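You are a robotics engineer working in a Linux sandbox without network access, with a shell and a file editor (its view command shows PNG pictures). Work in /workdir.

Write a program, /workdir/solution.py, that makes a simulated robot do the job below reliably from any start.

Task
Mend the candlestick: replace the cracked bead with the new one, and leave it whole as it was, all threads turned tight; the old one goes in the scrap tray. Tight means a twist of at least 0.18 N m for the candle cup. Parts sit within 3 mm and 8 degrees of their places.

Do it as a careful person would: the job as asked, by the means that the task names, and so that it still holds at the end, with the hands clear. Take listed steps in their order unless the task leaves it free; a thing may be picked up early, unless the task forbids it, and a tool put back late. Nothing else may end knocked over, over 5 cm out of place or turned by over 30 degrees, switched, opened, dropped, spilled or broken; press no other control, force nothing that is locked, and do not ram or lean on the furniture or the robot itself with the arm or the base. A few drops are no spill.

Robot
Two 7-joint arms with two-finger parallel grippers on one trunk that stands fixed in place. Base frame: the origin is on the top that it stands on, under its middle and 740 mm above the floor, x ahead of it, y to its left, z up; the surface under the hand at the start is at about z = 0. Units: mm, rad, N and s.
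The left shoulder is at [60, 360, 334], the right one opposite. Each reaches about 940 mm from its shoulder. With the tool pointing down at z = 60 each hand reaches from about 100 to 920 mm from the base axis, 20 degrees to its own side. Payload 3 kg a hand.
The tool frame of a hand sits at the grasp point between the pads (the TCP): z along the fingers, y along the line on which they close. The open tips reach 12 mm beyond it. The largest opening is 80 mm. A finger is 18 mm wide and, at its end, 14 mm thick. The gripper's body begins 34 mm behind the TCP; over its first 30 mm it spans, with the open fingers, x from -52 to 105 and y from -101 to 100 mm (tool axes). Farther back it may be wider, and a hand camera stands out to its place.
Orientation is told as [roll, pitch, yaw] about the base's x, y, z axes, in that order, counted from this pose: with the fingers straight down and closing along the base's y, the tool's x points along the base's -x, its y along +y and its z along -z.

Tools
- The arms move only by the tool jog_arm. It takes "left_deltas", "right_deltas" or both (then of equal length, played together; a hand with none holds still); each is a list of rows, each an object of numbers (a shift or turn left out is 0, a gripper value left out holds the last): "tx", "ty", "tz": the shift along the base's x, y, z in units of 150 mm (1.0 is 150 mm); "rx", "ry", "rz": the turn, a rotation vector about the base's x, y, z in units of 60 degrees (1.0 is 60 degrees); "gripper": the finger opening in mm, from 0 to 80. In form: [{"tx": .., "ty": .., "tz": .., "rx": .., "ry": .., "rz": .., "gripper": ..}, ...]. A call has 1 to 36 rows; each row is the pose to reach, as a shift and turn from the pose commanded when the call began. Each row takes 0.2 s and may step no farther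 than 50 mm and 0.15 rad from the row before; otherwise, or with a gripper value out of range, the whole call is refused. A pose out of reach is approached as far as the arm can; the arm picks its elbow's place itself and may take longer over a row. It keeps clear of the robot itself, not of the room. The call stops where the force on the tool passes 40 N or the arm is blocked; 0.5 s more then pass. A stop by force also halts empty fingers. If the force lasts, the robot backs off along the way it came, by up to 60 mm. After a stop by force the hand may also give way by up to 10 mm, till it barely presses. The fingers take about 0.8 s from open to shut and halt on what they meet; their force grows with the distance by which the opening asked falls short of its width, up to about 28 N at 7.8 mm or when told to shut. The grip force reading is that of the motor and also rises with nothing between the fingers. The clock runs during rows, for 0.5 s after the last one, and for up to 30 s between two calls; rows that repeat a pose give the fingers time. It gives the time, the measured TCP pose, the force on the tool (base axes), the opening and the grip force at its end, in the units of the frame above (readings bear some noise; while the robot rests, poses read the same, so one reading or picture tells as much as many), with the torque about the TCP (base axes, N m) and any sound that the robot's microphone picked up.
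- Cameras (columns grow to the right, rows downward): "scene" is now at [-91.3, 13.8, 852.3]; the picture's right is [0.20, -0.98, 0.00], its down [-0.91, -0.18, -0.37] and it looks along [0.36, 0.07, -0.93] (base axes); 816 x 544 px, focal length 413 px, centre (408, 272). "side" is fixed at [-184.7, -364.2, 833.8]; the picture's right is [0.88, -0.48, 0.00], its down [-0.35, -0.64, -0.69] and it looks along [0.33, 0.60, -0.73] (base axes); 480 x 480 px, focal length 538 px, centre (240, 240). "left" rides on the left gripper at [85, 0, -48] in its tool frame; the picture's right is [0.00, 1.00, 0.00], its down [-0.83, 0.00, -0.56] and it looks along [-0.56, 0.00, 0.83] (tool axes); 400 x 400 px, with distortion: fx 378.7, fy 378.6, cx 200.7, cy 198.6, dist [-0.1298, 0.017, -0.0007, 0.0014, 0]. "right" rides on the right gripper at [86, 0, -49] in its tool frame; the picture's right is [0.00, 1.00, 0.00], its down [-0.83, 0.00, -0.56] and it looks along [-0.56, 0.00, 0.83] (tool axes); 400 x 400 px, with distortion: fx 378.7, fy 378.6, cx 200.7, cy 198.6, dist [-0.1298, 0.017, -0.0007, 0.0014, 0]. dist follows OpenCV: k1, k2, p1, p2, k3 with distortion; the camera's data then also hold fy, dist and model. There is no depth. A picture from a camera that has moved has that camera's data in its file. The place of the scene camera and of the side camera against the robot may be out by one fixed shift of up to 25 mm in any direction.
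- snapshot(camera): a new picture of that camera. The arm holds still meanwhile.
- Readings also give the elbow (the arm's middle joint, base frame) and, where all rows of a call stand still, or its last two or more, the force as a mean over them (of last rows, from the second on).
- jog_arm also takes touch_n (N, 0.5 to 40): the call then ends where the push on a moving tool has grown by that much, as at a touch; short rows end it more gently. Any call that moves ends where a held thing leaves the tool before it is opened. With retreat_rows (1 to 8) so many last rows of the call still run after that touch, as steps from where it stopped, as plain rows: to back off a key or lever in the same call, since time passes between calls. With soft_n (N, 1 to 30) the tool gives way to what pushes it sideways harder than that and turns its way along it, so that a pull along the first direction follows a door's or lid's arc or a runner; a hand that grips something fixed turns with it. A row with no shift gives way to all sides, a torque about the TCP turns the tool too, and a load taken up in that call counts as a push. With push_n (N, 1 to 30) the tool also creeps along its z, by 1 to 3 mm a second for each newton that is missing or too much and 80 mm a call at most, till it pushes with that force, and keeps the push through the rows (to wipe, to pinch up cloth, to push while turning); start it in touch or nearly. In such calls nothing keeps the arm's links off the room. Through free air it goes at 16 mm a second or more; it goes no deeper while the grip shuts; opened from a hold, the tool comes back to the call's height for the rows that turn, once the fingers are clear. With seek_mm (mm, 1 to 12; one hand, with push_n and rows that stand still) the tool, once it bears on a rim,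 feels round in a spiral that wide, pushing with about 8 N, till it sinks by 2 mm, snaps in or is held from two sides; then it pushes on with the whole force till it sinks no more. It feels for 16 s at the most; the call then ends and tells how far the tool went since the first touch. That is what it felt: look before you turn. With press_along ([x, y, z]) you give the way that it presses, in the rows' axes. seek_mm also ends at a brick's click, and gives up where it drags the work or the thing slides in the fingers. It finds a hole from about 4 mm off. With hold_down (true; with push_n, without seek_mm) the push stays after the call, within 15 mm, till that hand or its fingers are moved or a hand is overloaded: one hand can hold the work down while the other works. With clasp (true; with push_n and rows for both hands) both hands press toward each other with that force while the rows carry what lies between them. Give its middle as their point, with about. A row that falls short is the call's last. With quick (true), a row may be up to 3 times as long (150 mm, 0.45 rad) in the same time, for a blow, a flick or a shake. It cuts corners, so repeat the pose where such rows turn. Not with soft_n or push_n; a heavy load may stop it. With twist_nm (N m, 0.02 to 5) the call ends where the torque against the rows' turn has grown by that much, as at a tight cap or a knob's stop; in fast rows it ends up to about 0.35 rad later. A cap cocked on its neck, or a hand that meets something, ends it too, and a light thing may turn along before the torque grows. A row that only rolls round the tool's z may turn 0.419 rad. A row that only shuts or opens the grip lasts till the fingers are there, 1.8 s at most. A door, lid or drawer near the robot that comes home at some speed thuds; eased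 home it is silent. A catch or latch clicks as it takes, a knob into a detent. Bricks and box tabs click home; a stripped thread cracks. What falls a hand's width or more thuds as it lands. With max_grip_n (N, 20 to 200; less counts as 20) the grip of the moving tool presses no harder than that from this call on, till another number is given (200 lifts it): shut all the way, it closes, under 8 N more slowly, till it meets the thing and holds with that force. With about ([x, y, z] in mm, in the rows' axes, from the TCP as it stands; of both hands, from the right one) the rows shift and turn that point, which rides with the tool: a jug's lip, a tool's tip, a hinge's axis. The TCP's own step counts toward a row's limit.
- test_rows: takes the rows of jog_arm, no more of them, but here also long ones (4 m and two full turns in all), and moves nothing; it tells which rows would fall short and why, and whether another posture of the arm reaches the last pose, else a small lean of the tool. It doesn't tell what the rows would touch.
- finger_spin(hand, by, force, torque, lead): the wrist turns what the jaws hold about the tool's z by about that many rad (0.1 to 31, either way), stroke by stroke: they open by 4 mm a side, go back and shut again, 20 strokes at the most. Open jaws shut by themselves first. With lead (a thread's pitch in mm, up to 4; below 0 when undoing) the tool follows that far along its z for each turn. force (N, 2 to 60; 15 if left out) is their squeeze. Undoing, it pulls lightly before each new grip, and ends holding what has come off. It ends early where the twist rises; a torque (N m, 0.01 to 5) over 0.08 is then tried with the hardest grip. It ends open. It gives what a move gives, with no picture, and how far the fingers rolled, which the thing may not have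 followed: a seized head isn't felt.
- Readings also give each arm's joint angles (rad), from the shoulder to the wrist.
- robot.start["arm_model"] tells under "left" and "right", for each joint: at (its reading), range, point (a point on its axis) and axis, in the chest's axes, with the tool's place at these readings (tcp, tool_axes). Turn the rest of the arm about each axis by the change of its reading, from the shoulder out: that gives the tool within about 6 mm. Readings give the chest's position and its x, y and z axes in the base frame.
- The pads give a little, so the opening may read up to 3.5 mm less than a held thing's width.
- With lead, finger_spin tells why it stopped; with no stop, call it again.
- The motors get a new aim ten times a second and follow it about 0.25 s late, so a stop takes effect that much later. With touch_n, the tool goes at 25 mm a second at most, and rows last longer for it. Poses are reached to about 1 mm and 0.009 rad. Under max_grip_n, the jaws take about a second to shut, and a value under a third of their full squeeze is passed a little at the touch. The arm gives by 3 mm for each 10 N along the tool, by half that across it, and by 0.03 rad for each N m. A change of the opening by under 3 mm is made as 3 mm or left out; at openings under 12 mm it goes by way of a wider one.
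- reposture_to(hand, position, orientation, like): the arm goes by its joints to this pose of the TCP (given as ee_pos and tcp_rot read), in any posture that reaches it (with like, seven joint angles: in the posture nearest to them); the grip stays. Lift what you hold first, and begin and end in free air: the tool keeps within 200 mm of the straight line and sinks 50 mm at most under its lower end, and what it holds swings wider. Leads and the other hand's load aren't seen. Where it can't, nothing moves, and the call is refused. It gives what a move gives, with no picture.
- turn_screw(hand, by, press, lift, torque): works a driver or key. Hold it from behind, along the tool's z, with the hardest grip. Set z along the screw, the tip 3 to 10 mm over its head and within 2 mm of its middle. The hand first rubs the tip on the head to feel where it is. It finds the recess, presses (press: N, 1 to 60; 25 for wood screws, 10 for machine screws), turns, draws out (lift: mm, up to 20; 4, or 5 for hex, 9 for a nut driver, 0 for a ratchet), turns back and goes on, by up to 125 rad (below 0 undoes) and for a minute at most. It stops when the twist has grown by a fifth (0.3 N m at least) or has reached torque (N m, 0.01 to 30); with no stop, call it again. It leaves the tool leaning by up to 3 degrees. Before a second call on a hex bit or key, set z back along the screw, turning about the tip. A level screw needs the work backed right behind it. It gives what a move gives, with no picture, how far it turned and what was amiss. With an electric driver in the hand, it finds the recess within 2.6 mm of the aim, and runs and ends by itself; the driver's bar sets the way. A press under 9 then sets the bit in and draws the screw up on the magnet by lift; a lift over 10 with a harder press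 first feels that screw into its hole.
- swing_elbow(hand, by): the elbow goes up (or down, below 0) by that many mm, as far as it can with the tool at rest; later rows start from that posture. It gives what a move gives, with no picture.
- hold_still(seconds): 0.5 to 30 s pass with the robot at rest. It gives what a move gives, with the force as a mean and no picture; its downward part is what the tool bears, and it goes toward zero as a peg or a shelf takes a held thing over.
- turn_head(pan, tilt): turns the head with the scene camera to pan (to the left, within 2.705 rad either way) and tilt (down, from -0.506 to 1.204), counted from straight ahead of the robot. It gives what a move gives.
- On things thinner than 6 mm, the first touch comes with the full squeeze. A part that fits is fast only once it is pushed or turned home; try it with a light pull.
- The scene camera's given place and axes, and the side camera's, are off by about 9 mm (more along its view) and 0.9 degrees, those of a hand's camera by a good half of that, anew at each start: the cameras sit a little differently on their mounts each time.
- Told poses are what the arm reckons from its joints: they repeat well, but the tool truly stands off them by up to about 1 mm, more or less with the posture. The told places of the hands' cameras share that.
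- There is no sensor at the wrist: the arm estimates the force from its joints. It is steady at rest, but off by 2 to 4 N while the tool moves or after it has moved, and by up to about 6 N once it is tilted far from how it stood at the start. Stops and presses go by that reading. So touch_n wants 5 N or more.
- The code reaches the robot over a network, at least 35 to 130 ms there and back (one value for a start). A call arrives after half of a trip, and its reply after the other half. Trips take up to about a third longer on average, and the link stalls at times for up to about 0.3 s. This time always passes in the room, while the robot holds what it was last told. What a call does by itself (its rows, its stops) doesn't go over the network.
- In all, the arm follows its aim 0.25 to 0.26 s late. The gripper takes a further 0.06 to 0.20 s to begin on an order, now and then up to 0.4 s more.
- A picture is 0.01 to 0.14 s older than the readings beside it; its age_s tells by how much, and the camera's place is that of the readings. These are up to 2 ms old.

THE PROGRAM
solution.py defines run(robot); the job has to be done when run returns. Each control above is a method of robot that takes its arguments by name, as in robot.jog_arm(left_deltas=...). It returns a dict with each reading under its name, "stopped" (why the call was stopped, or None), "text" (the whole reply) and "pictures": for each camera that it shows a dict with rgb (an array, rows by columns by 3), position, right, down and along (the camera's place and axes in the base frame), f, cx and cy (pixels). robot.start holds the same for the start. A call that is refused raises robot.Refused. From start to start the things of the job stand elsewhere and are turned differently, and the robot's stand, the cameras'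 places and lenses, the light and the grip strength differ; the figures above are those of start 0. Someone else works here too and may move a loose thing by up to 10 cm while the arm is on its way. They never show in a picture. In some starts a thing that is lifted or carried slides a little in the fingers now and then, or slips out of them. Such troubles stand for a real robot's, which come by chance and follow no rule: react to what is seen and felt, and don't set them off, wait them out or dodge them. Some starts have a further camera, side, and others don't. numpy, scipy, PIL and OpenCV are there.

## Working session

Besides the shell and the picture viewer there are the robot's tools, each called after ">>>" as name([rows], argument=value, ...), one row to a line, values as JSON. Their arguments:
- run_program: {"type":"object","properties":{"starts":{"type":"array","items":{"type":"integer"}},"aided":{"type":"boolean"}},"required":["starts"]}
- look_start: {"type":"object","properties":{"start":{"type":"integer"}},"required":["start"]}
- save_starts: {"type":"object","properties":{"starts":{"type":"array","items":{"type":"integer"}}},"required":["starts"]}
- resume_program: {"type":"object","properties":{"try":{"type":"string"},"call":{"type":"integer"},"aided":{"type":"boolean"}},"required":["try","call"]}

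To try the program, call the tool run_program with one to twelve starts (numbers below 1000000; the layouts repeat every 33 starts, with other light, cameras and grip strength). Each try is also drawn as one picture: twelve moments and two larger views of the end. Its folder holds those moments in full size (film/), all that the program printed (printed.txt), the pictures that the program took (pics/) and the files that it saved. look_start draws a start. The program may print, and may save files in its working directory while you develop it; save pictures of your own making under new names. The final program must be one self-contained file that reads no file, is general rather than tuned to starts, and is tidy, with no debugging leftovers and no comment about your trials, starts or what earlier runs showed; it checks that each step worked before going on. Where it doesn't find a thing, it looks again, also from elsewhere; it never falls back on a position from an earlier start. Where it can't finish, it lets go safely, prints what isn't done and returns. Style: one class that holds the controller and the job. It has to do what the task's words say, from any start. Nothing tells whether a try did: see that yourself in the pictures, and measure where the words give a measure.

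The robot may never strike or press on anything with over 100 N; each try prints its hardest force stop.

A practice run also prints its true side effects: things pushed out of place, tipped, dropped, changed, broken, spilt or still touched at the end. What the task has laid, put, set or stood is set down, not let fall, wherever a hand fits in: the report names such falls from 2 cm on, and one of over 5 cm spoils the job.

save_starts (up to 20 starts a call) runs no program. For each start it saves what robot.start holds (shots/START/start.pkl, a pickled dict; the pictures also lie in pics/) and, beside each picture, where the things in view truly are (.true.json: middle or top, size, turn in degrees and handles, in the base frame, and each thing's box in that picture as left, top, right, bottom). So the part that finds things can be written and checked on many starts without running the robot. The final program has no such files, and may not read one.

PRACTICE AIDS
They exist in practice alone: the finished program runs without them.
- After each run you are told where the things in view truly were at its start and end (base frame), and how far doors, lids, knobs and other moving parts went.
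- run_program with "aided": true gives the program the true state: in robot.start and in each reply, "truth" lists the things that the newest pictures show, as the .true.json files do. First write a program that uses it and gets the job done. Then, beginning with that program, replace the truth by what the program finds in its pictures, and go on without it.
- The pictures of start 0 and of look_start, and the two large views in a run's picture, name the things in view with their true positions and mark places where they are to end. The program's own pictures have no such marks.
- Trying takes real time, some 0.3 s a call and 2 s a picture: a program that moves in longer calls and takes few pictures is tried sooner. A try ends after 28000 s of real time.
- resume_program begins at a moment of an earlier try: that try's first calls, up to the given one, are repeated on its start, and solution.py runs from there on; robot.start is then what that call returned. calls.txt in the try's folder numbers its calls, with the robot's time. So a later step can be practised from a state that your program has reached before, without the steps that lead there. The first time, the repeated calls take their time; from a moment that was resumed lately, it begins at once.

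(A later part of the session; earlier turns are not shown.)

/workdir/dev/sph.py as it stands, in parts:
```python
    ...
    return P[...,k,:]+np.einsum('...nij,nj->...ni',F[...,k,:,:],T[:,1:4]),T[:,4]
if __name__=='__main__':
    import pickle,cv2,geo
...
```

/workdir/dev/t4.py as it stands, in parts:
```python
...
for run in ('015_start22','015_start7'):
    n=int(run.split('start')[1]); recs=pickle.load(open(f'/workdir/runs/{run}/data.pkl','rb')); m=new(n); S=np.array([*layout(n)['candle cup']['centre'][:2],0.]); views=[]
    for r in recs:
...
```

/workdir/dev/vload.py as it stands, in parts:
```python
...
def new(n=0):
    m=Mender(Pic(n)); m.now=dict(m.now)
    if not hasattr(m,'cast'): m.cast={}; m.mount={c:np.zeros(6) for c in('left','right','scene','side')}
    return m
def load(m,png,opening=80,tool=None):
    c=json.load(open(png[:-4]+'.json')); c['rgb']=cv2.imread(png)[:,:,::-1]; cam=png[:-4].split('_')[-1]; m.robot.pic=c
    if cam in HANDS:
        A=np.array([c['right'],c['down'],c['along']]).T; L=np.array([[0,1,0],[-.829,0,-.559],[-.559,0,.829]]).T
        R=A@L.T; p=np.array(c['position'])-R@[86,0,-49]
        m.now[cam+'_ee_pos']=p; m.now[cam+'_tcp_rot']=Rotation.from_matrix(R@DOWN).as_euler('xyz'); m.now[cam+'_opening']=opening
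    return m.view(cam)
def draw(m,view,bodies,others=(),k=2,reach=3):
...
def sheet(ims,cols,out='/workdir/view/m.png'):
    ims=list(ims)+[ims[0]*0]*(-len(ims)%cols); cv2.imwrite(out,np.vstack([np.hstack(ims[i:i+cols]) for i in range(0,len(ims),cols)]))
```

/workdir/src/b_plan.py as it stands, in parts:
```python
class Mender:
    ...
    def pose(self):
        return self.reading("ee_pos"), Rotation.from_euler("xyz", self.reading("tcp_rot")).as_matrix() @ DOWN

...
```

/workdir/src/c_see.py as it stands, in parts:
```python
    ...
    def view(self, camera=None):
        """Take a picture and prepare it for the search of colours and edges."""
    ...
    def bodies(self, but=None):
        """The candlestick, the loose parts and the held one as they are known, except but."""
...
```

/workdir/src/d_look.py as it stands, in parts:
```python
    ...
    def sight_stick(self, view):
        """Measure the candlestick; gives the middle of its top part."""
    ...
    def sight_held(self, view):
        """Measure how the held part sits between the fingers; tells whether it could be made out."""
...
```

```bash
cd /workdir; cut -c1-260 runs/016_start0/printed.txt | sed 's/the torque grew by the amount asked; the commanded pose is now the measured one/TW/; s/(right hand)//' | head -210
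```

```text
[0] t=0 cpu=0 survey () right
[0] t=0 cpu=0 stand_by () right
      route 2
   entered row 2 q [-0.13, -0.59, -0.19, 2.5, -0.11, 1.22, 0.55] p [409.7, -490.6, 380.1] t=3
[2] t=3 cpu=1 stand_by () left
   entered row 0 q [-0.31, -0.58, -0.04, 2.51, -0.02, 1.21, -0.34] p [409.8, 489.6, 380.0] t=4
      [5] picture 1 scene
      locate leaflet ([453.43, 206.29, 0.0], -1.66, 0.88) true 
      locate stick ([249.96, 126.47, 0.0], 0.00, 0.81) true [265, 124, 81] y-122 t0
      locate tray ([149.34, -122.49, 0.0], 2.59, 0.87) true [172, -121, 4] y148 tNone
      locate new ([61.78, 132.5, 18.0], 0.00, 0.99) true [84, 128, 18] y9 t0
   handicap right 3.91
   handicap left 9.76
[5] t=6 cpu=2 stand_by () left
   entered row 0 q [0.01, -0.61, -0.31, 2.5, -0.19, 1.23, -0.19] p [409.9, 490.4, 380.0] t=9
[6] t=9 cpu=2 calibrate () right
   entered row 5 q [0.73, -0.14, 0.46, 2.4, 0.08, 0.87, -0.18] p [237.6, 83.1, 266.4] t=11
      [8] picture 2 right
      locate stick ([264.53, 123.41, 0.0], 0.00, 0.84) true [265, 124, 81] y-122 t0
   entered row 14 q [1.02, 0.09, 0.13, 2.18, -0.01, 0.87, -2.51] p [286.9, 136.5, 251.7] t=15
      [10] picture 3 right
   entered row 13 q [1.31, -0.08, 0.02, 2.49, -0.95, 0.65, -1.31] p [221.5, 112.1, 241.4] t=18
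      [12] picture 4 right
   entered row 22 q [1.4, 0.06, -0.24, 2.27, 0.02, 0.82, 1.68] p [266.5, 122.5, 235.7] t=23
      [15] picture 5 right
      fit [-0.56, 1.36, -0.0, 0.32, -0.13, 0.03, -0.13, 0.06, 0.01, -0.01, -0.06, -0.04, -0.08, -0.14, -0.75, 4.06, -5.4, 0.0, 0.01, -0.01] support [0.87, 0.96, 0.91, 0.94, 0.88, 0.96]
      locate leaflet ([467.47, 204.44, 0.0], -1.66, 0.93) true 
      locate tray ([163.18, -124.28, 0.0], 2.59, 0.87) true [172, -121, 12] y148 t0
      locate new ([75.78, 130.79, 18.0], 0.00, 0.99) true [84, 128, 18] y9 t0
   mount [-0.7477, 4.0632, -5.4048, 0.0019, 0.0062, -0.0124] stick [263.97, 124.77, -0.0] true [265, 124, 81] y-122 t0 tray (163.18, -124.28, 2.59) [172, -121, 12] y148 t0 new ([75.78, 130.79, 18.0], [0.0, 0.0, 1.0]) [84, 128, 18] y9 t0
[15] t=23 cpu=5 unscrew () right
   entered row 23 q [1.39, 0.05, -0.22, 2.26, 0.01, 0.83, 1.42] p [263.8, 124.9, 239.0] t=27
      [17] picture 6 right
      fit [0.46, -0.15, -0.0, 0.38, -0.25, 0.07, -0.15, 0.05, 0.06, -0.05, 0.0, -0.07, -0.1, -0.04] support [1.0, 1.0, 1.0, 1.0, 0.96, 0.91]
   stick [264.43, 124.62, -0.0] top [264.33, 124.58, 173.38] true [265, 124, 81] y-122 t0 [265, 124, 173] y-122 t0
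      [19] jog_arm {'touch_n': 10} p[264.4, 124.6, 179.5] yaw -0.26 F[0.9, 0.8, -1.6] M[-0.02, 0.21, 0.04] op 49.9 None 
   seized (cup, [-0.0, 0.0, 6.02], [0.0, 0.0, -1.0]) op 29.7 grip 27.9 true [265, 124, 173] y-122 t0 foot [265, 124, 81] y-122 t0
      [21] jog_arm {'push_n': 11} p[264.9, 124.7, 180.0] yaw 2.88 F[1.6, -5.3, 12.6] M[-0.18, 0.2, 0.16] op 29.7 None  foot [265, 124, 81] y-122 t0 cup [265, 124, 173] y58 t0
      [29] jog_arm {'push_n': 11} p[264.9, 125.2, 179.7] yaw 2.88 F[-2.5, -3.3, 9.6] M[-0.28, 0.16, 0.08] op 29.7 None  foot [265, 124, 81] y-121 t0 cup [265, 124, 174] y-122 t0
      [37] jog_arm {'push_n': 11} p[266.1, 124.8, 180.7] yaw 2.88 F[4.6, -3.4, 11.6] M[-0.14, 0.39, 0.12] op 29.7 None  foot [265, 125, 81] y-121 t0 cup [265, 125, 174] y58 t0
      [45] jog_arm {'push_n': 11} p[266.0, 125.0, 181.1] yaw 2.87 F[0.3, -3.3, 11.0] M[-0.15, 0.19, 0.12] op 29.7 None  foot [266, 125, 81] y-121 t0 cup [266, 125, 175] y-123 t0
      [53] jog_arm {'push_n': 11} p[266.8, 125.5, 182.2] yaw 2.88 F[2.9, -3.0, 9.8] M[-0.05, 0.16, 0.11] op 29.7 None  foot [266, 125, 81] y-120 t0 cup [266, 125, 175] y58 t0
      [61] jog_arm {'push_n': 11} p[266.5, 125.0, 182.7] yaw 2.88 F[4.3, -2.9, 11.1] M[-0.08, -0.02, 0.13] op 29.7 None  foot [266, 125, 81] y-120 t0 cup [265, 125, 176] y-122 t0
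      [67] jog_arm {'push_n': 11} p[266.4, 125.3, 182.1] yaw 2.88 F[3.5, -1.5, 11.6] M[-0.04, 0.06, 0.03] op 29.7 None  foot [266, 125, 81] y-120 t0 cup [265, 125, 176] y58 t0
[67] t=104 cpu=5 comes_off () right
      [70] picture 7 right
      fit [4.29, -0.07, -0.0, 0.0, -0.96, 0.14, -0.43, 0.25, 0.22, 0.05, 0.45, 0.05] support [0.42, 0.66, 0.81, 0.43, 0.44, 0.75]
      fit [0.09, 1.42, 0.0, -0.0, 0.09, -0.04, -0.0, -0.04, -0.07, -0.07, -0.27, 0.05] support [0.66, 0.97, 1.0, 0.98, 0.98, 0.62]
[71] t=109 cpu=6 park () right
      route 2
   entered row 29 q [0.5, 0.18, 0.49, 2.66, -0.27, 0.32, -1.38] p [270.0, -0.4, 85.8] t=113
      [74] picture 8 right
      fit [-5.59, 0.04, 2.72, -0.0, 0.06] support [0.55]
   held True (cup, [-5.59, 0.04, 8.72], [-0.07, -0.0, -1.0]) world [265.16, 2.41, 77.09] tilt 3.7 true [269, 0, 79] y42 t0
      [75] jog_arm {'touch_n': 14} p[274.8, -2.2, 41.0] yaw 2.62 F[0.8, -0.4, -1.4] M[0.06, 0.23, 0.13] op 29.7 None 
      [76] jog_arm {'touch_n': 10} p[274.7, -2.2, 32.3] yaw 2.62 F[0.0, -1.0, -0.6] M[0.17, 0.02, 0.15] op 29.7 None 
      [77] jog_arm {'touch_n': 6} p[275.6, -3.5, 27.9] yaw 2.62 F[0.3, 0.6, -1.2] M[-0.14, 0.08, 0.24] op 29.7 None 
      [80] picture 9 right
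      locate cup ([277.34, -4.97, 20.0], 0.00, 0.55) true [274, -3, 20] y42 t0
      fit [-3.99, 3.12, 0.0, 0.0] support [1.0]
   loose cup ([273.35, -1.84, 20.0], [0.0, -0.0, 1.0]) true [274, -3, 20] y42 t0
[80] t=120 cpu=6 take_bead (small) right
      route 2
   entered row 12 q [0.83, 0.15, 0.59, 2.36, -1.11, 0.9, -0.9] p [223.0, 125.1, 189.7] t=124
      [83] picture 10 right
      fit [0.67, 1.07, -0.0, 0.0, 0.0, 0.0, -0.0, 0.0, -0.04, 0.15, -0.1, 0.22] support [1.0, 0.0, 0.0, 1.0, 0.96, 0.88]
   stick [265.1, 125.69, -0.0] top [265.0, 125.91, 140.0] true [266, 125, 81] y-120 t0 [266, 125, 140] y-120 t0
      [85] jog_arm {'touch_n': 10} p[262.5, 125.0, 144.8] yaw -3.14 F[1.3, -1.2, -1.6] M[-0.02, 0.01, 0.22] op 53.7 None 
   seized (small, [-1.18, -0.0, 5.01], [0.64, -0.0, -0.77]) op 32.4 grip 28.3 true [266, 125, 140] y-120 t0 foot [266, 125, 81] y-120 t0
[88] t=132 cpu=7 park () right
      route 2
   entered row 47 q [0.72, 0.27, 0.33, 2.61, 1.19, 0.67, 0.47] p [185.9, 9.6, 63.8] t=139
      [92] picture 11 right
      fit [-0.0, 0.27, 1.13, -0.0, -0.05] support [0.81]
   held True (small, [-1.19, 0.27, 6.14], [0.68, -0.0, -0.73]) world [183.4, 11.34, 58.34] tilt 2.8 true [184, 11, 59] y30 t0
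      [93] jog_arm {'touch_n': 14} p[157.1, 25.8, 27.3] yaw -0.52 F[-1.0, 2.6, 0.0] M[-0.04, -0.03, 0.28] op 32.4 None 
      [94] jog_arm {'touch_n': 10} p[152.3, 28.0, 22.9] yaw -0.52 F[-1.1, 2.3, -2.0] M[-0.06, 0.24, 0.11] op 32.4 None 
      [95] jog_arm {'touch_n': 6} p[152.5, 28.6, 17.7] yaw -0.53 F[-1.4, 2.6, -1.3] M[-0.23, 0.14, 0.21] op 32.4 None 
      [98] picture 12 right
      locate small ([147.31, 27.18, 13.0], 0.00, 0.77) true [150, 29, 13] y30 t0
      fit [1.95, 2.69, -0.0, 0.0] support [0.77]
   loose small ([149.26, 29.87, 13.0], [0.0, 0.0, 1.0]) true [150, 29, 13] y30 t0
[98] t=146 cpu=11 take_bead (flat) right
      route 2
   entered row 12 q [1.46, 0.17, -0.07, 2.36, -1.07, 0.8, -0.9] p [226.4, 125.6, 171.4] t=156
      [101] picture 13 right
      fit [0.07, -0.04, 0.0, -0.0, 0.0, -0.0, -0.0, 0.0, -0.15, 0.15] support [0.94, 0.0, 0.0, 0.99, 0.31]
   stick [265.17, 125.66, 0.0] top [265.02, 125.81, 117.5] true [266, 125, 81] y-120 t0 [266, 125, 118] y-120 t0
      [103] jog_arm {'touch_n': 10} p[265.2, 125.6, 125.0] yaw -3.14 F[-0.2, 0.6, -2.1] M[-0.15, -0.01, 0.21] op 64.3 None 
   seized (flat, [-5.29, 0.0, 6.13], [0.65, -0.0, -0.76]) op 42.1 grip 28.0 true [266, 125, 118] y-120 t1 foot [266, 125, 81] y-120 t0
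[106] t=165 cpu=12 park () right
      route 2
      [108] reposture_to REFUSED it found no way there; nothing moved
      [109] reposture_to REFUSED it found no way there; nothing moved
      route 2
   entered row 106 q [0.3, 0.22, 0.11, 2.67, 1.16, 0.75, 0.38] p [349.7, -153.6, 63.6] t=174
      [113] picture 14 right
      fit [1.02, 0.07, 0.31, 0.0, -0.05] support [0.92]
   held True (flat, [-4.27, 0.07, 6.44], [0.68, -0.0, -0.73]) world [349.31, -152.77, 55.92] tilt 2.6 true [349, -153, 56] y0 t1
      [114] jog_arm {'touch_n': 14} p[332.6, -125.3, 26.8] yaw -1.05 F[0.0, 2.8, -1.7] M[-0.08, 0.02, 0.11] op 42.1 None 
      [115] jog_arm {'touch_n': 10} p[330.8, -120.8, 20.0] yaw -1.05 F[-1.1, 1.4, -0.7] M[-0.11, -0.21, 0.15] op 42.1 None 
      [116] jog_arm {'touch_n': 6} p[330.8, -120.8, 17.7] yaw -1.05 F[-1.1, 2.4, -0.8] M[-0.3, -0.09, 0.19] op 42.1 None 
      [119] picture 15 right
      locate flat ([326.92, -122.51, 9.5], 0.00, 0.74) true [330, -121, 10] y-1 t0
      fit [2.95, 2.36, 0.0, 0.0] support [1.0]
   loose flat ([329.87, -120.15, 9.5], [0.0, -0.0, 1.0]) true [330, -121, 10] y-1 t0
[119] t=181 cpu=14 take_bead (cracked) right
      route 2
   entered row 13 q [0.98, 0.21, 0.35, 2.44, -1.44, 0.67, -0.82] p [225.5, 114.9, 135.4] t=187
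      [122] picture 16 right
      fit [0.1, 0.12, 0.0, 0.0, -0.0, 0.0, -0.09, -0.03] support [0.9, 0.0, 0.98, 0.6]
   stick [265.27, 125.78, 0.0] top [265.18, 125.75, 90.0] true [266, 125, 81] y-120 t0 [266, 125, 90] y-120 t0
      [124] jog_arm {'touch_n': 10} p[263.1, 125.1, 90.0] yaw -2.88 F[0.1, 0.9, -1.5] M[-0.17, -0.04, 0.18] op 61.2 None 
   seized (cracked, [1.66, -0.0, 1.4], [0.64, -0.0, -0.76]) op 38.7 grip 27.3 true [266, 125, 90] y-120 t0 foot [266, 125, 81] y-120 t0
[126] t=197 cpu=14 scrap () right
      route 2
   entered row 4 q [0.95, 0.26, 0.16, 2.55, 0.0, 1.04, 0.07] p [183.6, -88.3, 67.8] t=201
      [129] picture 17 right
      locate tray ([172.7, -120.77, 0.0], 2.60, 0.92) true [172, -121, 12] y148 t0
[129] t=201 cpu=15 scrap () right
   entered row 4 q [0.94, 0.28, 0.15, 2.52, -0.01, 1.05, 0.06] p [193.2, -85.7, 67.5] t=202
      [131] picture 18 right
      locate tray ([171.69, -120.64, 0.0], 2.59, 0.93) true [172, -121, 12] y148 t0
      fit [0.21, 0.43, -0.82, 0.0, -0.04] support [0.81]
   held True (cracked, [1.88, 0.43, 0.58], [0.68, 0.0, -0.74]) world [191.93, -87.05, 68.28] tilt 2.1 true [192, -88, 68] y105 t1
      [132] jog_arm {'touch_n': 14} p[175.4, -114.3, 30.9] yaw 1.04 F[0.9, -2.9, -1.8] M[0.17, 0.4, 0.15] op 38.7 None 
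      [133] jog_arm {'touch_n': 10} p[173.4, -118.5, 24.1] yaw 1.05 F[1.2, -1.8, -1.5] M[0.14, 0.44, 0.12] op 38.7 None 
      [134] jog_arm {'touch_n': 6} p[173.3, -119.6, 22.0] yaw 1.05 F[0.0, -2.3, 2.3] M[0.14, 0.26, 0.17] op 38.7 None 
      [137] picture 19 right
      locate cracked ([169.7, -122.19, 18.0], 0.00, 0.92) true [172, -122, 22] y105 t0
      fit [2.21, 0.77, -0.0, 0.0] support [0.96]
   loose cracked ([171.9, -121.42, 22.0], [0.0, 0.0, 1.0]) true [172, -122, 22] y105 t0
[137] t=210 cpu=15 pick (new) right
      route 2
      [139] reposture_to REFUSED it found no way there; nothing moved
      [141] reposture_to REFUSED it found no way there; nothing moved
      route 2
   entered row 11 q [1.21, 0.55, 0.08, 2.07, 0.64, 1.04, 0.54] p [118.4, 142.1, 64.0] t=217
      [144] picture 20 right
      locate new ([84.49, 128.02, 18.0], 0.00, 0.83) true [84, 128, 18] y9 t0
      fit [-0.74, 0.16, 0.0, 0.0] support [1.0]
   loose new ([83.75, 128.18, 18.0], [0.0, -0.0, 1.0]) true [84, 128, 18] y9 t0
[144] t=217 cpu=16 pick (new) right
      route 2
   entered row 39 q [0.89, 0.66, 0.43, 1.96, 0.25, 1.09, 0.63] p [122.5, 149.7, 63.7] t=220
      [147] picture 21 right
      locate new ([82.22, 127.96, 18.0], 0.00, 0.78) true [84, 128, 18] y9 t0
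      fit [1.2, 0.1, 0.0, 0.0] support [1.0]
   loose new ([83.42, 128.06, 18.0], [0.0, -0.0, 1.0]) true [84, 128, 18] y9 t0
      [149] jog_arm {'touch_n': 10} p[88.5, 130.1, 18.3] yaw 0.50 F[0.7, -1.5, -1.9] M[0.26, 0.58, 0.19] op 59.7 None 
   seized (new, [4.61, -0.0, 3.09], [0.64, -0.0, -0.77]) op 38.2 grip 27.6 true [85, 129, 18] y10 t1 foot [266, 125, 81] y-120 t0
[155] t=230 cpu=17 thread () right
      route 2
      [156] reposture_to REFUSED it found no way there; nothing moved
      route 2
   entered row 12 q [0.83, 0.16, 0.58, 2.35, -1.1, 0.89, -0.91] p [227.7, 125.9, 189.5] t=236
      [160] picture 22 right
      fit [-1.87, -0.38, -1.19, -0.0, -0.03] support [0.84]
   held True (new, [2.75, -0.38, 1.9], [0.67, -0.0, -0.75]) world [231.03, 126.26, 189.81] tilt 1.8 true [232, 125, 190] y161 t1
      fit [-0.18, -0.54, -0.0, 0.0, 0.09, 0.11] support [1.0, 1.0, 0.38]
   stick [265.09, 125.24, -0.0] top [265.18, 125.35, 51.0] true [266, 125, 81] y-120 t0 [266, 125, 51] y-120 t0
      [166] jog_arm {'touch_n': 6} p[261.2, 124.8, 170.2] yaw 3.13 F[1.4, -0.4, -2.9] M[0.13, -0.09, 0.31] op 38.2 None 
      [167] jog_arm {'touch_n': 10} p[261.7, 125.3, 89.3] yaw 3.13 F[1.6, 0.6, -1.7] M[-0.12, -0.02, 0.39] op 38.2 None 
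      [170] picture 23 right
      fit [0.23, 0.68, 0.0, -0.0, -0.14, -0.02, 0.3, 0.34] support [0.84, 0.92, 1.0, 0.66]
   stick [265.32, 125.92, 0.0] top [265.62, 126.26, 90.0] true [266, 125, 81] y-120 t0 [266, 125, 90] y161 t0
[170] t=250 cpu=19 pick (flat) right
      route 2
   entered row 109 q [0.64, 0.2, 0.38, 2.72, -1.38, 0.79, -0.34] p [296.5, -101.5, 63.7] t=254
      [173] picture 24 right
      locate flat ([330.08, -120.9, 9.5], 0.00, 0.93) true [330, -121, 10] y-1 t0
      fit [0.09, 1.23, -0.0, -0.0] support [1.0]
   loose flat ([330.17, -119.67, 9.5], [-0.0, 0.0, 1.0]) true [330, -121, 10] y-1 t0
      [175] jog_arm {'touch_n': 10} p[329.2, -119.9, 17.1] yaw 2.64 F[1.3, -2.5, -2.0] M[0.14, 0.19, 0.46] op 64.3 None 
   seized (flat, [-5.28, 0.0, 5.89], [0.64, -0.0, -0.77]) op 42.1 grip 28.3 true [331, -121, 10] y-1 t0 foot [266, 125, 81] y-120 t0
[180] t=263 cpu=20 thread () right
      route 2
   entered row 12 q [0.81, 0.16, 0.59, 2.35, -1.12, 0.88, -0.91] p [233.3, 126.1, 188.8] t=266
      [183] picture 25 right
      fit [0.15, -0.7, 0.47, -0.0, -0.03] support [0.9]
   held True (flat, [-5.13, -0.7, 6.36], [0.67, -0.01, -0.75]) world [233.47, 126.82, 180.63] tilt 1.7 true [234, 126, 181] y29 t0
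      fit [0.81, -0.38, 0.0, -0.0, 0.0, -0.0, 0.31, 0.41] support [1.0, 0.0, 1.0, 0.19]
   stick [266.13, 125.54, 0.0] top [266.44, 125.95, 90.0] true [266, 125, 81] y-120 t0 [266, 125, 90] y161 t0
      [189] jog_arm {'touch_n': 6} p[265.3, 125.0, 170.7] yaw 3.14 F[0.6, 1.2, -1.4] M[0.06, 0.08, 0.28] op 42.1 None 
      [190] jog_arm {'touch_n': 10} p[265.4, 125.1, 125.5] yaw -3.14 F[0.9, -0.4, -1.1] M[0.01, -0.01, 0.33] op 42.1 None 
      [193] picture 26 right
      fit [-0.71, 0.11, -0.0, -0.0, 0.0, 0.0, 0.0, -0.0, 0.38, 0.0] support [0.94, 0.0, 0.0, 1.0, 0.56]
   stick [265.42, 125.64, -0.0] top [265.79, 125.65, 117.5] true [266, 125, 81] y-120 t0 [266, 125, 118] y29 t0
[193] t=278 cpu=20 pick (small) right
      route 2
   entered row 123 q [0.74, 0.29, 0.3, 2.57, 1.08, 0.72, 0.47] p [187.6, 12.9, 63.5] t=283
      [196] picture 27 right
      locate small ([146.58, 27.68, 13.0], 0.00, 0.76) true [150, 29, 13] y30 t0
      fit [2.46, 2.29, -0.0, -0.0] support [0.77]
   loose small ([149.05, 29.97, 13.0], [-0.0, 0.0, 1.0]) true [150, 29, 13] y30 t0
      [198] jog_arm {'touch_n': 10} p[150.9, 29.0, 17.2] yaw -0.42 F[-0.1, 1.7, -1.0] M[-0.09, 0.17, 0.26] op 54.1 None 
   seized (small, [-1.34, -0.0, 5.53], [0.64, -0.01, -0.77]) op 32.4 grip 28.4 true [150, 29, 13] y31 t0 foot [266, 125, 81] y-120 t0
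[204] t=296 cpu=24 thread () right
      route 2
   entered row 20 q [0.9, 0.07, 0.12, 2.46, 1.22, 0.64, 1.03] p [282.7, 96.4, 190.2] t=299
      [207] picture 28 right
      fit [-0.09, -0.57, -0.97, -0.0, -0.06] support [0.76]
   held True (small, [-1.42, -0.57, 4.57], [0.69, -0.01, -0.73]) world [281.25, 97.68, 185.79] tilt 3.5 true [282, 97, 185] y-5 t0
      fit [-0.36, 0.54, 0.0, -0.0, 0.0, 0.0, -0.0, 0.0, 0.5, -0.69] support [1.0, 0.0, 0.0, 0.94, 0.75]
   stick [265.06, 126.18, 0.0] top [265.55, 125.5, 117.5] true [266, 125, 81] y-120 t0 [266, 125, 118] y29 t0
      [213] jog_arm {'touch_n': 6} p[266.0, 125.3, 179.2] yaw -1.05 F[-1.9, 2.0, -2.1] M[0.02, 0.0, -0.08] op 32.4 stopped in row 5 : the force on the tool changed by as much as was asked; the commanded pose now l 
Trouble: the small bead didn't find the rod.
[214] t=305 cpu=24 thread () right
      route 2
   entered row 20 q [1.09, 0.08, -0.09, 2.45, 1.31, 0.69, 0.94] p [282.8, 96.9, 189.8] t=308
```

View /workdir/runs/016_start0/film.png

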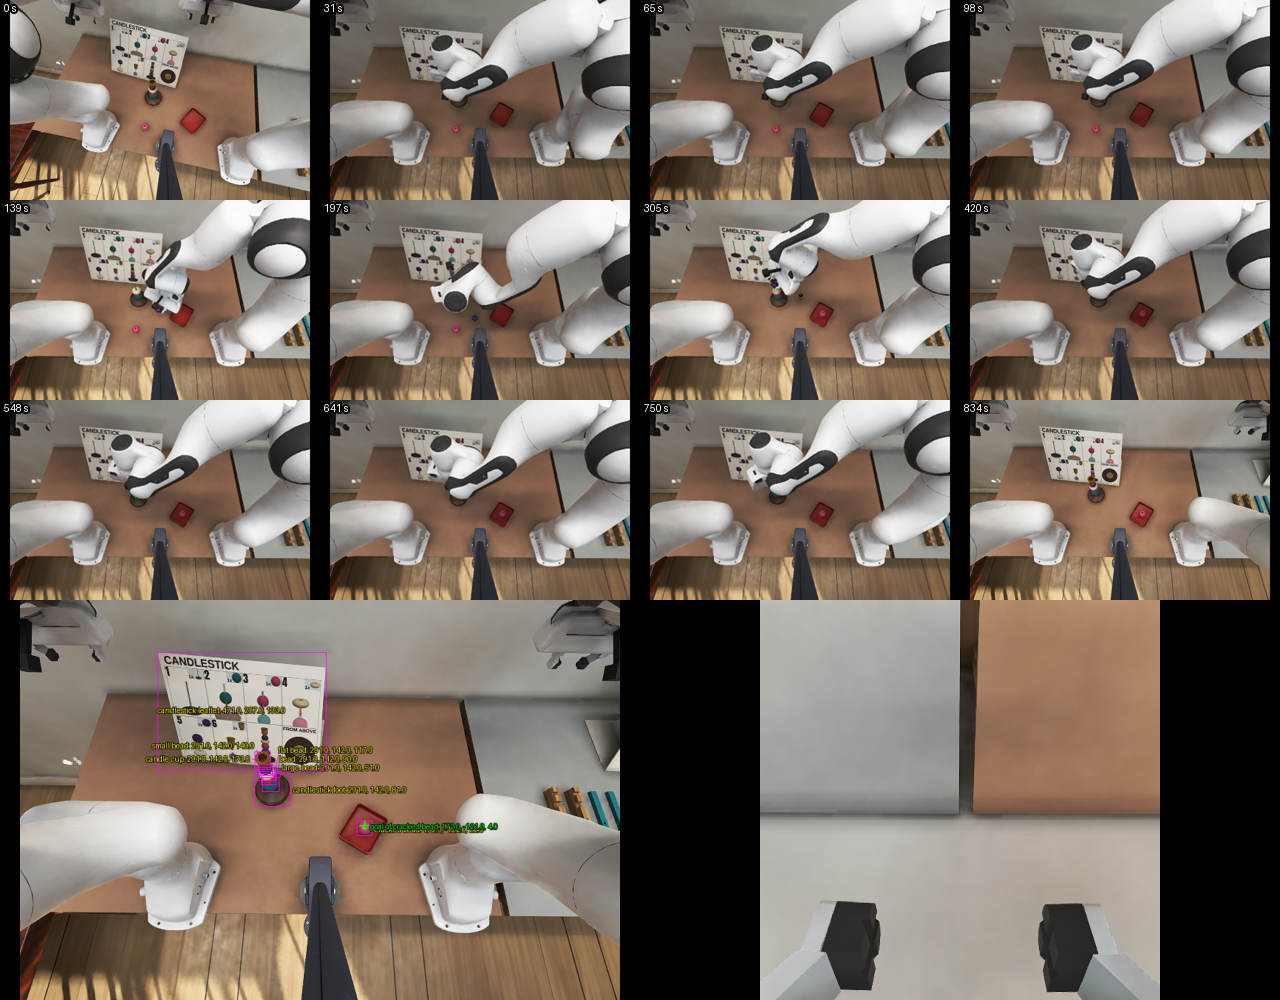

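```bash
cd /workdir; cat > dev/sh.sh <<'E'
#!/bin/bash
sed 's/stopped in row \([0-9]*\) ([a-z]* hand): the torque grew by the amount asked; the commanded pose is now the measured one/TW\1/; s/stopped in row \([0-9]*\) ([a-z]* hand): the force on the tool changed by as much as was asked[^[]*/TOUCH\1/; s/jog_arm //; s/^ *//; s/, /,/g' runs/$1/printed.txt | grep -v "^route 2" | cut -c1-${2:-220}
E
chmod +x dev/sh.sh; dev/sh.sh 016_start0 | sed -n '195,330p'
```

```text
fit [0.18,-0.03,0.0,-0.0,0.0,0.0,0.0,-0.0,0.51,-0.57] support [1.0,0.0,0.0,0.96,0.56]
stick [265.24,126.15,0.0] top [265.75,125.58,117.5] true [266,125,81] y-120 t0 [266,125,118] y29 t0
[223] {'touch_n': 6} p[266.5,125.1,178.2] yaw -1.06 F[0.1,4.4,-1.8] M[-0.2,0.07,0.2] op 32.4 TOUCH7
Trouble: the small bead didn't find the rod.
[224] t=315 cpu=25 thread () right
entered row 19 q [1.11,0.03,-0.02,2.52,1.61,0.49,0.95] p [274.0,93.2,190.5] t=318
[227] picture 30 right
fit [0.4,-0.3,-0.02,-0.0,-0.05] support [0.75]
held True (small,[-1.69,-0.5,5.23],[0.73,-0.01,-0.68]) world [272.85,95.38,185.56] tilt 2.9 true [274,95,186] y-20 t1
fit [0.02,0.54,0.0,0.0,0.0,0.0,-0.0,-0.0,0.23,-0.67] support [1.0,0.0,0.0,0.96,0.5]
stick [265.26,126.7,0.0] top [265.48,126.03,117.5] true [266,125,81] y-120 t0 [266,125,118] y29 t0
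[233] {'touch_n': 6} p[266.3,123.4,170.9] yaw -1.31 F[-0.3,4.8,-0.8] M[-0.4,0.11,0.33] op 32.2 None 
[234] {'touch_n': 10} p[266.4,123.3,144.9] yaw -1.32 F[-0.7,4.0,-1.2] M[-0.22,0.04,0.16] op 32.2 None 
[237] picture 31 right
fit [-0.31,-0.22,0.0,0.0,-0.01,-0.11,-0.0,0.0,0.43,-0.54,-0.06,-0.03] support [1.0,0.75,0.0,0.97,0.94,0.38]
stick [264.95,126.48,0.0] top [264.89,126.45,140.0] true [266,125,81] y-120 t0 [266,125,140] y-19 t0
[237] t=329 cpu=26 pick (cup) right
entered row 37 q [1.18,0.16,-0.13,2.66,0.07,0.32,0.22] p [273.4,-1.9,86.2] t=334
[240] picture 32 right
locate cup ([270.13,-5.01,20.0],0.00,0.56) true [274,-3,20] y42 t0
fit [4.0,3.09,0.0,0.0] support [0.97]
loose cup ([274.13,-1.92,20.0],[0.0,-0.0,1.0]) true [274,-3,20] y42 t0
[242] {'touch_n': 10} p[273.7,-1.5,25.9] yaw 0.76 F[1.0,0.6,-0.9] M[-0.06,0.27,0.26] op 48.3 None 
seized (cup,[0.13,0.0,6.0],[0.0,-0.0,-1.0]) op 29.5 grip 28.3 true [274,-3,20] y42 t0 foot [266,125,81] y-120 t0
[245] t=341 cpu=26 thread () right
entered row 0 q [1.18,0.16,-0.07,2.24,0.02,0.74,1.1] p [297.2,126.7,198.1] t=344
[248] picture 33 right
fit [0.84,0.06,-0.67,-0.0,0.0] support [0.84]
held True (cup,[0.97,0.06,5.33],[-0.0,-0.0,-1.0]) world [296.22,126.77,192.78] tilt 0.4 true [297,126,192] y-1 t0
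fit [0.39,-1.1,-0.0,0.0,-0.11,-0.03,0.2,0.21,0.51,-0.33,0.26,0.33] support [1.0,0.93,1.0,1.0,0.88,0.71]
stick [265.34,125.38,-0.0] top [265.6,125.7,140.0] true [266,125,81] y-120 t0 [266,125,140] y-19 t0
Trouble: can't get over the rod.
[253] t=349 cpu=27 thread () right
entered row 0 q [1.17,0.16,-0.06,2.24,0.02,0.74,1.1] p [297.8,125.5,197.3] t=350
[255] picture 34 right
fit [0.17,-0.3,0.14,-0.0,0.0] support [0.8]
held True (cup,[1.13,-0.24,5.46],[-0.0,-0.0,-1.0]) world [296.65,125.26,191.84] tilt 0.3 true [297,125,191] y-1 t0
fit [-0.13,-0.32,-0.0,-0.0,0.05,0.02,0.27,0.25,0.57,-0.26,0.28,0.44] support [1.0,0.96,1.0,1.0,0.87,0.76]
stick [265.22,125.06,-0.0] top [265.5,125.5,140.0] true [266,125,81] y-120 t0 [266,125,140] y-19 t0
[261] {'touch_n': 6} p[266.0,125.5,181.9] yaw 0.01 F[0.9,-0.4,1.3] M[0.25,0.34,0.12] op 29.5 None 
[264] picture 35 right
fit [0.28,0.83,-0.0,3.3,-0.29,-0.07,0.07,0.17,0.46,-0.33,0.11,0.26,-0.16,-0.23] support [1.0,0.96,1.0,1.0,1.0,0.98]
stick [265.5,125.89,-0.0] top [265.34,125.66,176.3] true [266,125,81] y-120 t0 [266,125,176] y-1 t0
[264] t=359 cpu=28 tighten () right
entered row 11 q [1.04,0.06,0.13,2.26,-0.01,0.83,-1.7] p [265.5,125.9,239.0] t=364
[267] picture 36 right
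fit [-0.39,0.16,0.0,3.87,-0.12,-0.05,0.19,0.19,0.36,-0.28,-0.17,0.49,0.11,-0.1] support [0.7,0.96,1.0,1.0,0.86,0.95]
stick [265.11,126.05,0.0] top [265.23,125.95,176.87] true [266,125,81] y-120 t0 [266,125,176] y-1 t0
[270] {'touch_n': 10} p[265.3,125.8,182.8] yaw 2.88 F[1.2,0.3,-0.5] M[0.19,0.09,0.38] op 49.6 None 
seized (cup,[-0.17,-0.0,5.73],[-0.0,0.0,-1.0]) op 29.7 grip 28.0 true [266,125,176] y-1 t0 foot [266,125,81] y-120 t0
[272] {'push_n': 11,'twist_nm': 0.15} p[265.6,126.5,182.2] yaw -0.26 F[-1.3,-5.3,11.3] M[-0.15,0.3,0.06] op 29.7 None  foot [265,126,81] y-120 t0 cup [266,126,176] y179 t0
[280] {'push_n': 11,'twist_nm': 0.15} p[265.5,126.0,181.4] yaw -0.26 F[-0.4,-4.5,12.2] M[-0.5,0.05,0.17] op 29.7 None  foot [265,126,81] y-121 t0 cup [265,126,175] y-1 t0
[288] {'push_n': 11,'twist_nm': 0.15} p[265.3,126.5,182.1] yaw -0.26 F[-2.3,-2.5,9.9] M[-0.22,0.11,0.0] op 29.7 None  foot [265,126,81] y-121 t0 cup [265,126,174] y179 t0
[296] {'push_n': 11,'twist_nm': 0.15} p[264.4,126.0,182.7] yaw 0.47 F[-0.5,-1.4,-0.8] M[0.02,0.22,0.18] op 29.7 stopped in row 15 (right hand): the torque grew by the amount asked; the commanded pose is now the measured 
[304] {'push_n': 11} p[264.8,126.9,182.4] yaw 2.44 F[-3.1,-3.2,11.4] M[0.08,0.18,0.16] op 29.8 None  foot [265,126,81] y-120 t0 cup [265,126,174] y15 t0
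[305] hold_still {'seconds': 0.6} p[264.9,126.9,182.4] yaw 2.44 F[-3.0,-3.4,11.6] M[0.09,0.17,0.16] op 29.8 None 
[307] hold_still {'seconds': 0.6} p[264.8,126.6,182.3] yaw 2.44 F[0.2,0.3,-0.5] M[0.06,0.19,0.13] op 45.8 None 
[315] {'push_n': 11,'twist_nm': 0.15} p[264.7,126.6,182.6] yaw 2.27 F[0.6,-1.7,-1.4] M[0.26,0.02,0.12] op 29.5 TW6  foot [265,126,81] y-120 t0 cup [265,126,174] y-19 t0
[321] {'push_n': 11} p[265.1,126.4,182.5] yaw 2.43 F[-0.3,-5.2,10.7] M[0.09,0.4,0.12] op 29.5 None  foot [265,126,81] y-120 t0 cup [265,126,174] y-44 t0
[322] hold_still {'seconds': 0.6} p[265.2,126.5,182.5] yaw 2.43 F[-0.4,-5.3,10.7] M[0.11,0.37,0.13] op 29.5 None 
[324] hold_still {'seconds': 0.6} p[265.1,126.4,182.4] yaw 2.43 F[0.2,-1.2,-1.6] M[0.21,0.24,0.14] op 45.4 None 
[332] {'push_n': 11,'twist_nm': 0.15} p[265.4,126.7,181.9] yaw -0.26 F[-1.6,0.3,10.3] M[-0.31,0.17,0.07] op 29.4 None  foot [266,126,81] y-121 t0 cup [266,126,173] y136 t0
[340] {'push_n': 11,'twist_nm': 0.15} p[265.7,128.1,181.7] yaw 0.02 F[2.6,-0.3,-0.2] M[0.13,0.37,0.21] op 29.5 stopped in row 16 (right hand): the torque grew by the amount asked; the commanded pose is now the measured o
[348] {'push_n': 11} p[266.9,126.6,181.4] yaw 2.43 F[2.6,-1.0,10.2] M[-0.32,0.29,0.43] op 29.5 None  foot [268,125,81] y-117 t0 cup [268,125,173] y-32 t0
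[349] hold_still {'seconds': 0.6} p[266.8,126.6,181.4] yaw 2.43 F[2.5,-2.1,10.7] M[-0.39,0.32,0.32] op 29.5 None 
[351] hold_still {'seconds': 0.6} p[266.9,126.4,181.4] yaw 2.43 F[-0.3,0.8,-1.5] M[-0.23,0.19,0.14] op 46.5 None 
[359] {'push_n': 11,'twist_nm': 0.15} p[265.3,127.2,182.5] yaw 2.87 F[1.1,-0.2,-1.4] M[-0.01,0.15,0.27] op 29.5 TW5  foot [268,126,81] y-111 t0 cup [268,126,173] y-26 t0
[364] {'push_n': 11} p[265.5,127.3,181.3] yaw 2.43 F[2.2,0.7,8.4] M[-0.21,0.33,0.3] op 29.4 None  foot [267,126,81] y-115 t0 cup [267,126,173] y-34 t0
[365] hold_still {'seconds': 0.6} p[265.5,127.3,181.3] yaw 2.43 F[2.1,0.6,8.6] M[-0.21,0.31,0.27] op 29.4 None 
[367] hold_still {'seconds': 0.6} p[265.4,127.3,181.3] yaw 2.43 F[1.5,1.0,-1.9] M[-0.11,0.25,0.15] op 46.4 None 
[373] {'push_n': 11,'twist_nm': 0.15} p[265.4,125.9,182.4] yaw 2.88 F[1.1,-0.6,-0.4] M[-0.02,0.27,0.17] op 29.7 TW5  foot [267,125,81] y-110 t0 cup [267,125,173] y-28 t0
[381] {'push_n': 11} p[266.2,126.1,181.3] yaw 2.44 F[0.5,-4.7,12.3] M[-0.13,0.19,0.41] op 29.4 None  foot [266,126,81] y-115 t0 cup [266,126,173] y-34 t0
[382] hold_still {'seconds': 0.6} p[266.1,126.0,181.3] yaw 2.43 F[-0.1,-4.6,12.6] M[-0.12,0.2,0.31] op 29.4 None 
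[384] hold_still {'seconds': 0.6} p[266.0,125.8,181.2] yaw 2.43 F[0.2,0.5,-0.6] M[-0.02,0.2,0.22] op 46.4 None 
[392] {'push_n': 11,'twist_nm': 0.15} p[265.4,125.9,182.8] yaw 2.88 F[1.1,-2.2,-0.9] M[-0.02,0.27,0.22] op 29.8 TW5  foot [266,125,81] y-112 t0 cup [266,125,173] y-31 t0
[400] {'push_n': 11} p[266.2,127.1,181.4] yaw 2.44 F[1.4,-1.8,8.9] M[-0.09,0.24,0.52] op 29.5 None  foot [265,128,81] y-118 t0 cup [265,128,173] y-37 t0
[401] hold_still {'seconds': 0.6} p[266.2,127.1,181.4] yaw 2.44 F[1.1,-1.7,9.0] M[-0.07,0.23,0.39] op 29.5 None 
[403] hold_still {'seconds': 0.6} p[266.1,127.1,181.4] yaw 2.44 F[0.4,-0.3,-2.0] M[0.0,0.12,0.22] op 45.6 None 
[411] {'push_n': 11,'twist_nm': 0.15} p[265.2,127.5,182.3] yaw 2.88 F[-0.2,-0.9,-1.5] M[0.0,0.02,0.19] op 29.8 TW5  foot [266,127,81] y-113 t0 cup [266,127,173] y-33 t0
[419] {'push_n': 11} p[266.0,126.8,181.4] yaw 2.49 F[1.1,2.1,-1.4] M[-0.02,0.07,0.22] op 29.5 stopped in row 9 (right hand): the force on the tool passed its limit at 40 N (the readings are from after the  foot [266,127,
[420] hold_still {'seconds': 0.6} p[266.0,126.8,181.4] yaw 2.49 F[1.5,1.7,-1.7] M[-0.03,0.07,0.17] op 29.5 None 
[422] hold_still {'seconds': 0.6} p[266.0,126.8,181.3] yaw 2.49 F[0.8,1.1,-1.8] M[0.01,0.08,0.18] op 45.4 None 
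[427] {'push_n': 11,'twist_nm': 0.15} p[266.5,126.3,182.2] yaw 2.88 F[1.5,-0.3,-1.2] M[-0.12,0.27,0.14] op 29.7 TW5  foot [266,126,81] y-108 t0 cup [266,126,173] y-28 t0
[434] {'push_n': 11} p[266.4,126.6,181.3] yaw 2.44 F[2.0,-2.6,10.9] M[-0.08,0.37,0.41] op 29.5 None  foot [265,127,81] y-115 t0 cup [265,127,173] y-36 t0
[435] hold_still {'seconds': 0.6} p[266.4,126.6,181.3] yaw 2.44 F[1.9,-2.4,10.9] M[-0.06,0.35,0.36] op 29.5 None 
[437] hold_still {'seconds': 0.6} p[266.4,126.6,181.3] yaw 2.44 F[1.0,0.0,-1.3] M[0.04,0.31,0.2] op 45.4 None 
Trouble: the cup doesn't come tight.
[439] t=575 cpu=28 tighten () right
entered row 13 q [0.49,0.08,0.69,2.26,-0.07,0.83,-2.19] p [264.8,126.3,238.9] t=578
[441] picture 37 right
fit [-0.81,2.27,-0.0,0.75,-0.09,-0.22,0.13,0.25,0.27,-0.1,0.01,0.12,-0.01,-0.13] support [0.71,1.0,1.0,0.97,0.93,0.98]
stick [264.3,128.32,-0.0] top [264.29,128.19,173.75] true [265,127,81] y-115 t0 [265,127,173] y-36 t0
[444] {'touch_n': 10} p[263.2,128.2,179.5] yaw -2.88 F[-0.1,0.4,0.1] M[0.14,0.12,0.29] op 49.5 None 
seized (cup,[-0.49,0.0,6.35],[-0.0,-0.01,-1.0]) op 29.8 grip 27.8 true [265,128,173] y-36 t0 foot [265,128,81] y-115 t0
[450] {'push_n': 11,'twist_nm': 0.15} p[265.1,129.7,179.6] yaw -2.97 F[2.9,0.9,-0.5] M[-0.14,0.48,0.24] op 29.5 TW5  foot [265,129,81] y-116 t0 cup [265,129,173] y-37 t0
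[458] {'push_n': 11} p[264.6,129.2,178.6] yaw 2.96 F[1.7,-1.0,8.3] M[0.02,0.18,0.53] op 29.7 None  foot [266,129,81] y-125 t0 cup [266,129,173] y-46 t0
[459] hold_still {'seconds': 0.6} p[264.6,129.2,178.6] yaw 2.96 F[1.6,-0.9,8.3] M[0.0,0.23,0.41] op 29.7 None 
[461] hold_still {'seconds': 0.6} p[264.5,129.1,178.6] yaw 2.96 F[1.9,0.7,-1.1] M[-0.02,0.23,0.21] op 45.8 None 
[469] {'push_n': 11,'twist_nm': 0.15} p[263.8,128.3,179.1] yaw -2.88 F[0.1,-0.5,0.5] M[0.24,0.14,0.27] op 29.5 TW5  foot [266,128,81] y-124 t0 cup [266,128,173] y-45 t0
[477] {'push_n': 11} p[264.3,129.4,178.6] yaw 2.96 F[0.7,2.7,8.1] M[0.01,-0.09,0.23] op 29.5 None  foot [268,128,81] y-136 t0 cup [268,128,173] y-58 t0
[478] hold_still {'seconds': 0.6} p[264.3,129.4,178.6] yaw 2.96 F[0.7,3.0,7.6] M[0.02,-0.09,0.17] op 29.5 None 
[480] hold_still {'seconds': 0.6} p[264.2,129.4,178.5] yaw 2.96 F[-0.4,1.5,-2.4] M[-0.02,-0.04,0.09] op 45.6 None 
[488] {'push_n': 11,'twist_nm': 0.15} p[263.8,130.9,179.0] yaw -2.97 F[-0.6,1.6,-2.0] M[-0.01,0.25,0.27] op 29.7 TW5  foot [267,131,81] y-140 t0 cup [267,131,173] y-62 t0
[496] {'push_n': 11} p[265.5,129.0,177.8] yaw 2.96 F[3.9,1.5,10.6] M[-0.31,0.29,0.39] op 29.5 None  foot [271,128,81] y-151 t0 cup [271,128,173] y-73 t0
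[497] hold_still {'seconds': 0.6} p[265.5,129.0,177.7] yaw 2.96 F[3.6,0.2,11.6] M[-0.28,0.32,0.31] op 29.5 None 
[499] hold_still {'seconds': 0.6} p[265.5,128.9,177.7] yaw 2.95 F[1.4,0.7,-0.2] M[-0.12,0.32,0.16] op 45.4 None 
[504] {'push_n': 11,'twist_nm': 0.15} p[265.1,129.9,179.0] yaw -3.08 F[-1.1,1.2,-2.1] M[-0.09,-0.04,0.22] op 29.5 TW6  foot [273,130,81] y-158 t0 cup [273,130,173] y-80 t0
[509] {'push_n': 11} p[266.3,130.5,179.0] yaw 2.96 F[2.3,0.5,11.2] M[0.1,0.0,0.27] op 29.1 None  foot [278,128,81] y-171 t0 cup [278,128,173] y-93 t0
[510] hold_still {'seconds': 0.6} p[266.3,130.5,179.0] yaw 2.96 F[2.2,1.6,10.7] M[0.04,-0.05,0.26] op 29.1 None 
[512] hold_still {'seconds': 0.6} p[266.2,130.5,179.0] yaw 2.96 F[0.3,-0.5,-1.1] M[0.09,0.16,0.06] op 46.0 None 
[519] {} p[264.1,128.2,179.4] yaw -2.88 F[-1.0,0.7,-0.2] M[-0.19,0.18,0.11] op 0.0 stopped in row 1 (right hand): the held thing left the tool; the commanded pose is now the measured one 
Trouble: the fingers missed the cup.
[521] t=666 cpu=29 tighten () right
entered row 14 q [0.42,0.09,0.76,2.25,-0.08,0.84,-2.43] p [264.3,128.0,239.3] t=667
[523] picture 38 right
fit [9.68,3.07,-0.0,7.42,0.09,-0.05,0.55,-0.06,0.34,-0.4,0.02,-0.46,-0.59,0.67] support [0.98,0.96,1.0,0.97,0.9,0.12]
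locate stick ([269.48,128.24,0.0],0.00,0.80) true [275,131,81] y-177 t0
fit [4.61,3.11,-0.0,0.8,0.0,-0.04,0.46,-0.05,0.24,-0.37,-0.12,-0.43,0.2,0.12] support [0.98,0.96,1.0,0.97,0.96,0.93]
stick [274.09,131.36,-0.0] top [274.29,131.48,173.8] true [275,131,81] y-177 t0 [275,131,173] y-99 t0
entered row 14 q [0.41,0.12,0.75,2.22,-0.1,0.84,-2.43] p [274.1,131.4,238.4] t=669
[525] picture 39 right
fit [-0.19,-0.08,-0.0,0.79,-0.01,-0.0,0.42,-0.07,0.14,-0.37,0.09,-0.31,0.11,0.06] support [0.72,1.0,1.0,1.0,0.96,0.98]
stick [273.9,131.28,-0.0] top [274.02,131.34,173.79] true [275,131,81] y-177 t0 [275,131,173] y-99 t0
[527] {'touch_n': 10} p[274.1,131.3,180.3] yaw -2.61 F[0.9,0.5,-0.7] M[0.04,0.26,0.2] op 50.2 None 
seized (cup,[0.34,-0.0,6.01],[0.0,0.0,-1.0]) op 29.8 grip 28.3 true [275,131,173] y-99 t0 foot [275,131,81] y-177 t0
[530] {'push_n': 11,'twist_nm': 0.15} p[273.9,133.2,179.6] yaw -2.82 F[-0.1,1.2,-1.0] M[0.21,0.06,0.1] op 29.8 TW6  foot [275,133,81] y173 t0 cup [275,133,173] y-110 t0
[538] {'push_n': 11} p[274.8,132.4,178.6] yaw -3.06 F[0.3,1.1,8.9] M[-0.28,-0.09,0.34] op 29.8 None  foot [275,132,81] y161 t0 cup [275,132,173] y-122 t0
[539] hold_still {'seconds': 0.6} p[274.8,132.4,178.5] yaw -3.06 F[0.2,1.3,8.9] M[-0.3,-0.06,0.21] op 29.8 None 
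[541] hold_still {'seconds': 0.6} p[274.7,132.4,178.5] yaw -3.06 F[-0.1,1.5,-0.9] M[-0.21,0.0,0.05] op 45.8 None 
[549] {'push_n': 11,'twist_nm': 0.15} p[273.6,131.7,179.4] yaw -2.63 F[-0.5,-0.9,-0.2] M[-0.06,0.21,0.16] op 29.5 TW5  foot [275,132,81] y162 t0 cup [275,132,173] y-121 t0
[557] {'push_n': 11} p[275.4,133.0,177.5] yaw -3.06 F[2.0,3.1,8.5] M[-0.07,0.1,0.39] op 29.5 None  foot [276,133,81] y148 t0 cup [276,133,173] y-135 t0
[558] hold_still {'seconds': 0.6} p[275.4,132.9,177.5] yaw -3.07 F[2.0,2.9,8.5] M[-0.07,0.13,0.32] op 29.5 None 
[560] hold_still {'seconds': 0.6} p[275.4,132.9,177.5] yaw -3.07 F[1.2,0.7,-1.1] M[-0.02,0.06,0.25] op 45.6 None 
[566] {'push_n': 11,'twist_nm': 0.15} p[274.3,131.2,179.6] yaw -2.63 F[1.8,-0.6,-1.1] M[-0.1,0.2,0.15] op 29.8 TW5  foot [277,132,81] y149 t0 cup [277,132,173] y-134 t0
[570] {'push_n': 11} p[274.3,133.4,177.7] yaw -3.06 F[1.2,2.6,8.2] M[-0.05,0.22,0.38] op 29.5 None  foot [278,133,81] y142 t0 cup [278,133,173] y-142 t0
[571] hold_still {'seconds': 0.6} p[274.3,133.3,177.7] yaw -3.06 F[1.1,2.4,8.3] M[-0.06,0.22,0.3] op 29.5 None 
```

```bash
cd /workdir/dev; cat > rec.py <<'E'
from vload import *
def restore(run,k):
    recs=pickle.load(open(f'/workdir/runs/{run}/data.pkl','rb')) if isinstance(run,str) else run
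    r=recs[k-1]; m=new(0); m.now=r['now']; m.hand=r['hand']; m.held=r['held']; m.stack=list(r['stack']); m.stick=r['stick']; m.loose=dict(r['loose']); m.tray=r['tray']; m.mount={a:b.copy() for a,b in r['mount'].items()}; m.cast=dict(r['cast'])
    m.robot.pic=r['pic']; m.truth=r['truth']; return m,m.view(r['cam'])
if __name__=='__main__':
    recs=pickle.load(open(f'/workdir/runs/{sys.argv[1]}/data.pkl','rb')); ims=[]
    for k in sys.argv[2:]:
        m,v=restore(recs,int(k))
        if m.held: print(k,m.sight_held(v),m.held)
        try: m.sight_stick(v) if np.linalg.norm(m.pose()[0][:2]-m.stick[:2])<60 else None
        except RuntimeError as e: print(e)
        im=draw(m,v,m.bodies(),k=1.6); cv2.putText(im,k,(5,20),0,.7,(0,255,255),2); ims.append(cv2.resize(im,(640,640)))
    sheet(ims,3)
E
python3 rec.py 016_start0 8 9 22 25 28 33
```

```text
8 True ('cup', array([-5.58758662,  0.03637245,  8.72011998]), array([-6.59482704e-02, -2.93453961e-04, -9.97823000e-01]))
22 True ('new', array([ 2.74732945, -0.37714787,  1.89771776]), array([ 0.66566186, -0.00119078, -0.74625255]))
25 True ('flat', array([-5.12708874, -0.7032838 ,  6.35966014]), array([ 0.66596636, -0.00538885, -0.74596231]))
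28 True ('small', array([-1.42159384, -0.57355915,  4.56588433]), array([ 0.68565801, -0.00756306, -0.72788453]))
33 True ('cup', array([0.9668536 , 0.05571726, 5.32593481]), array([-2.05102125e-03, -7.44942973e-04, -9.99997619e-01]))
```

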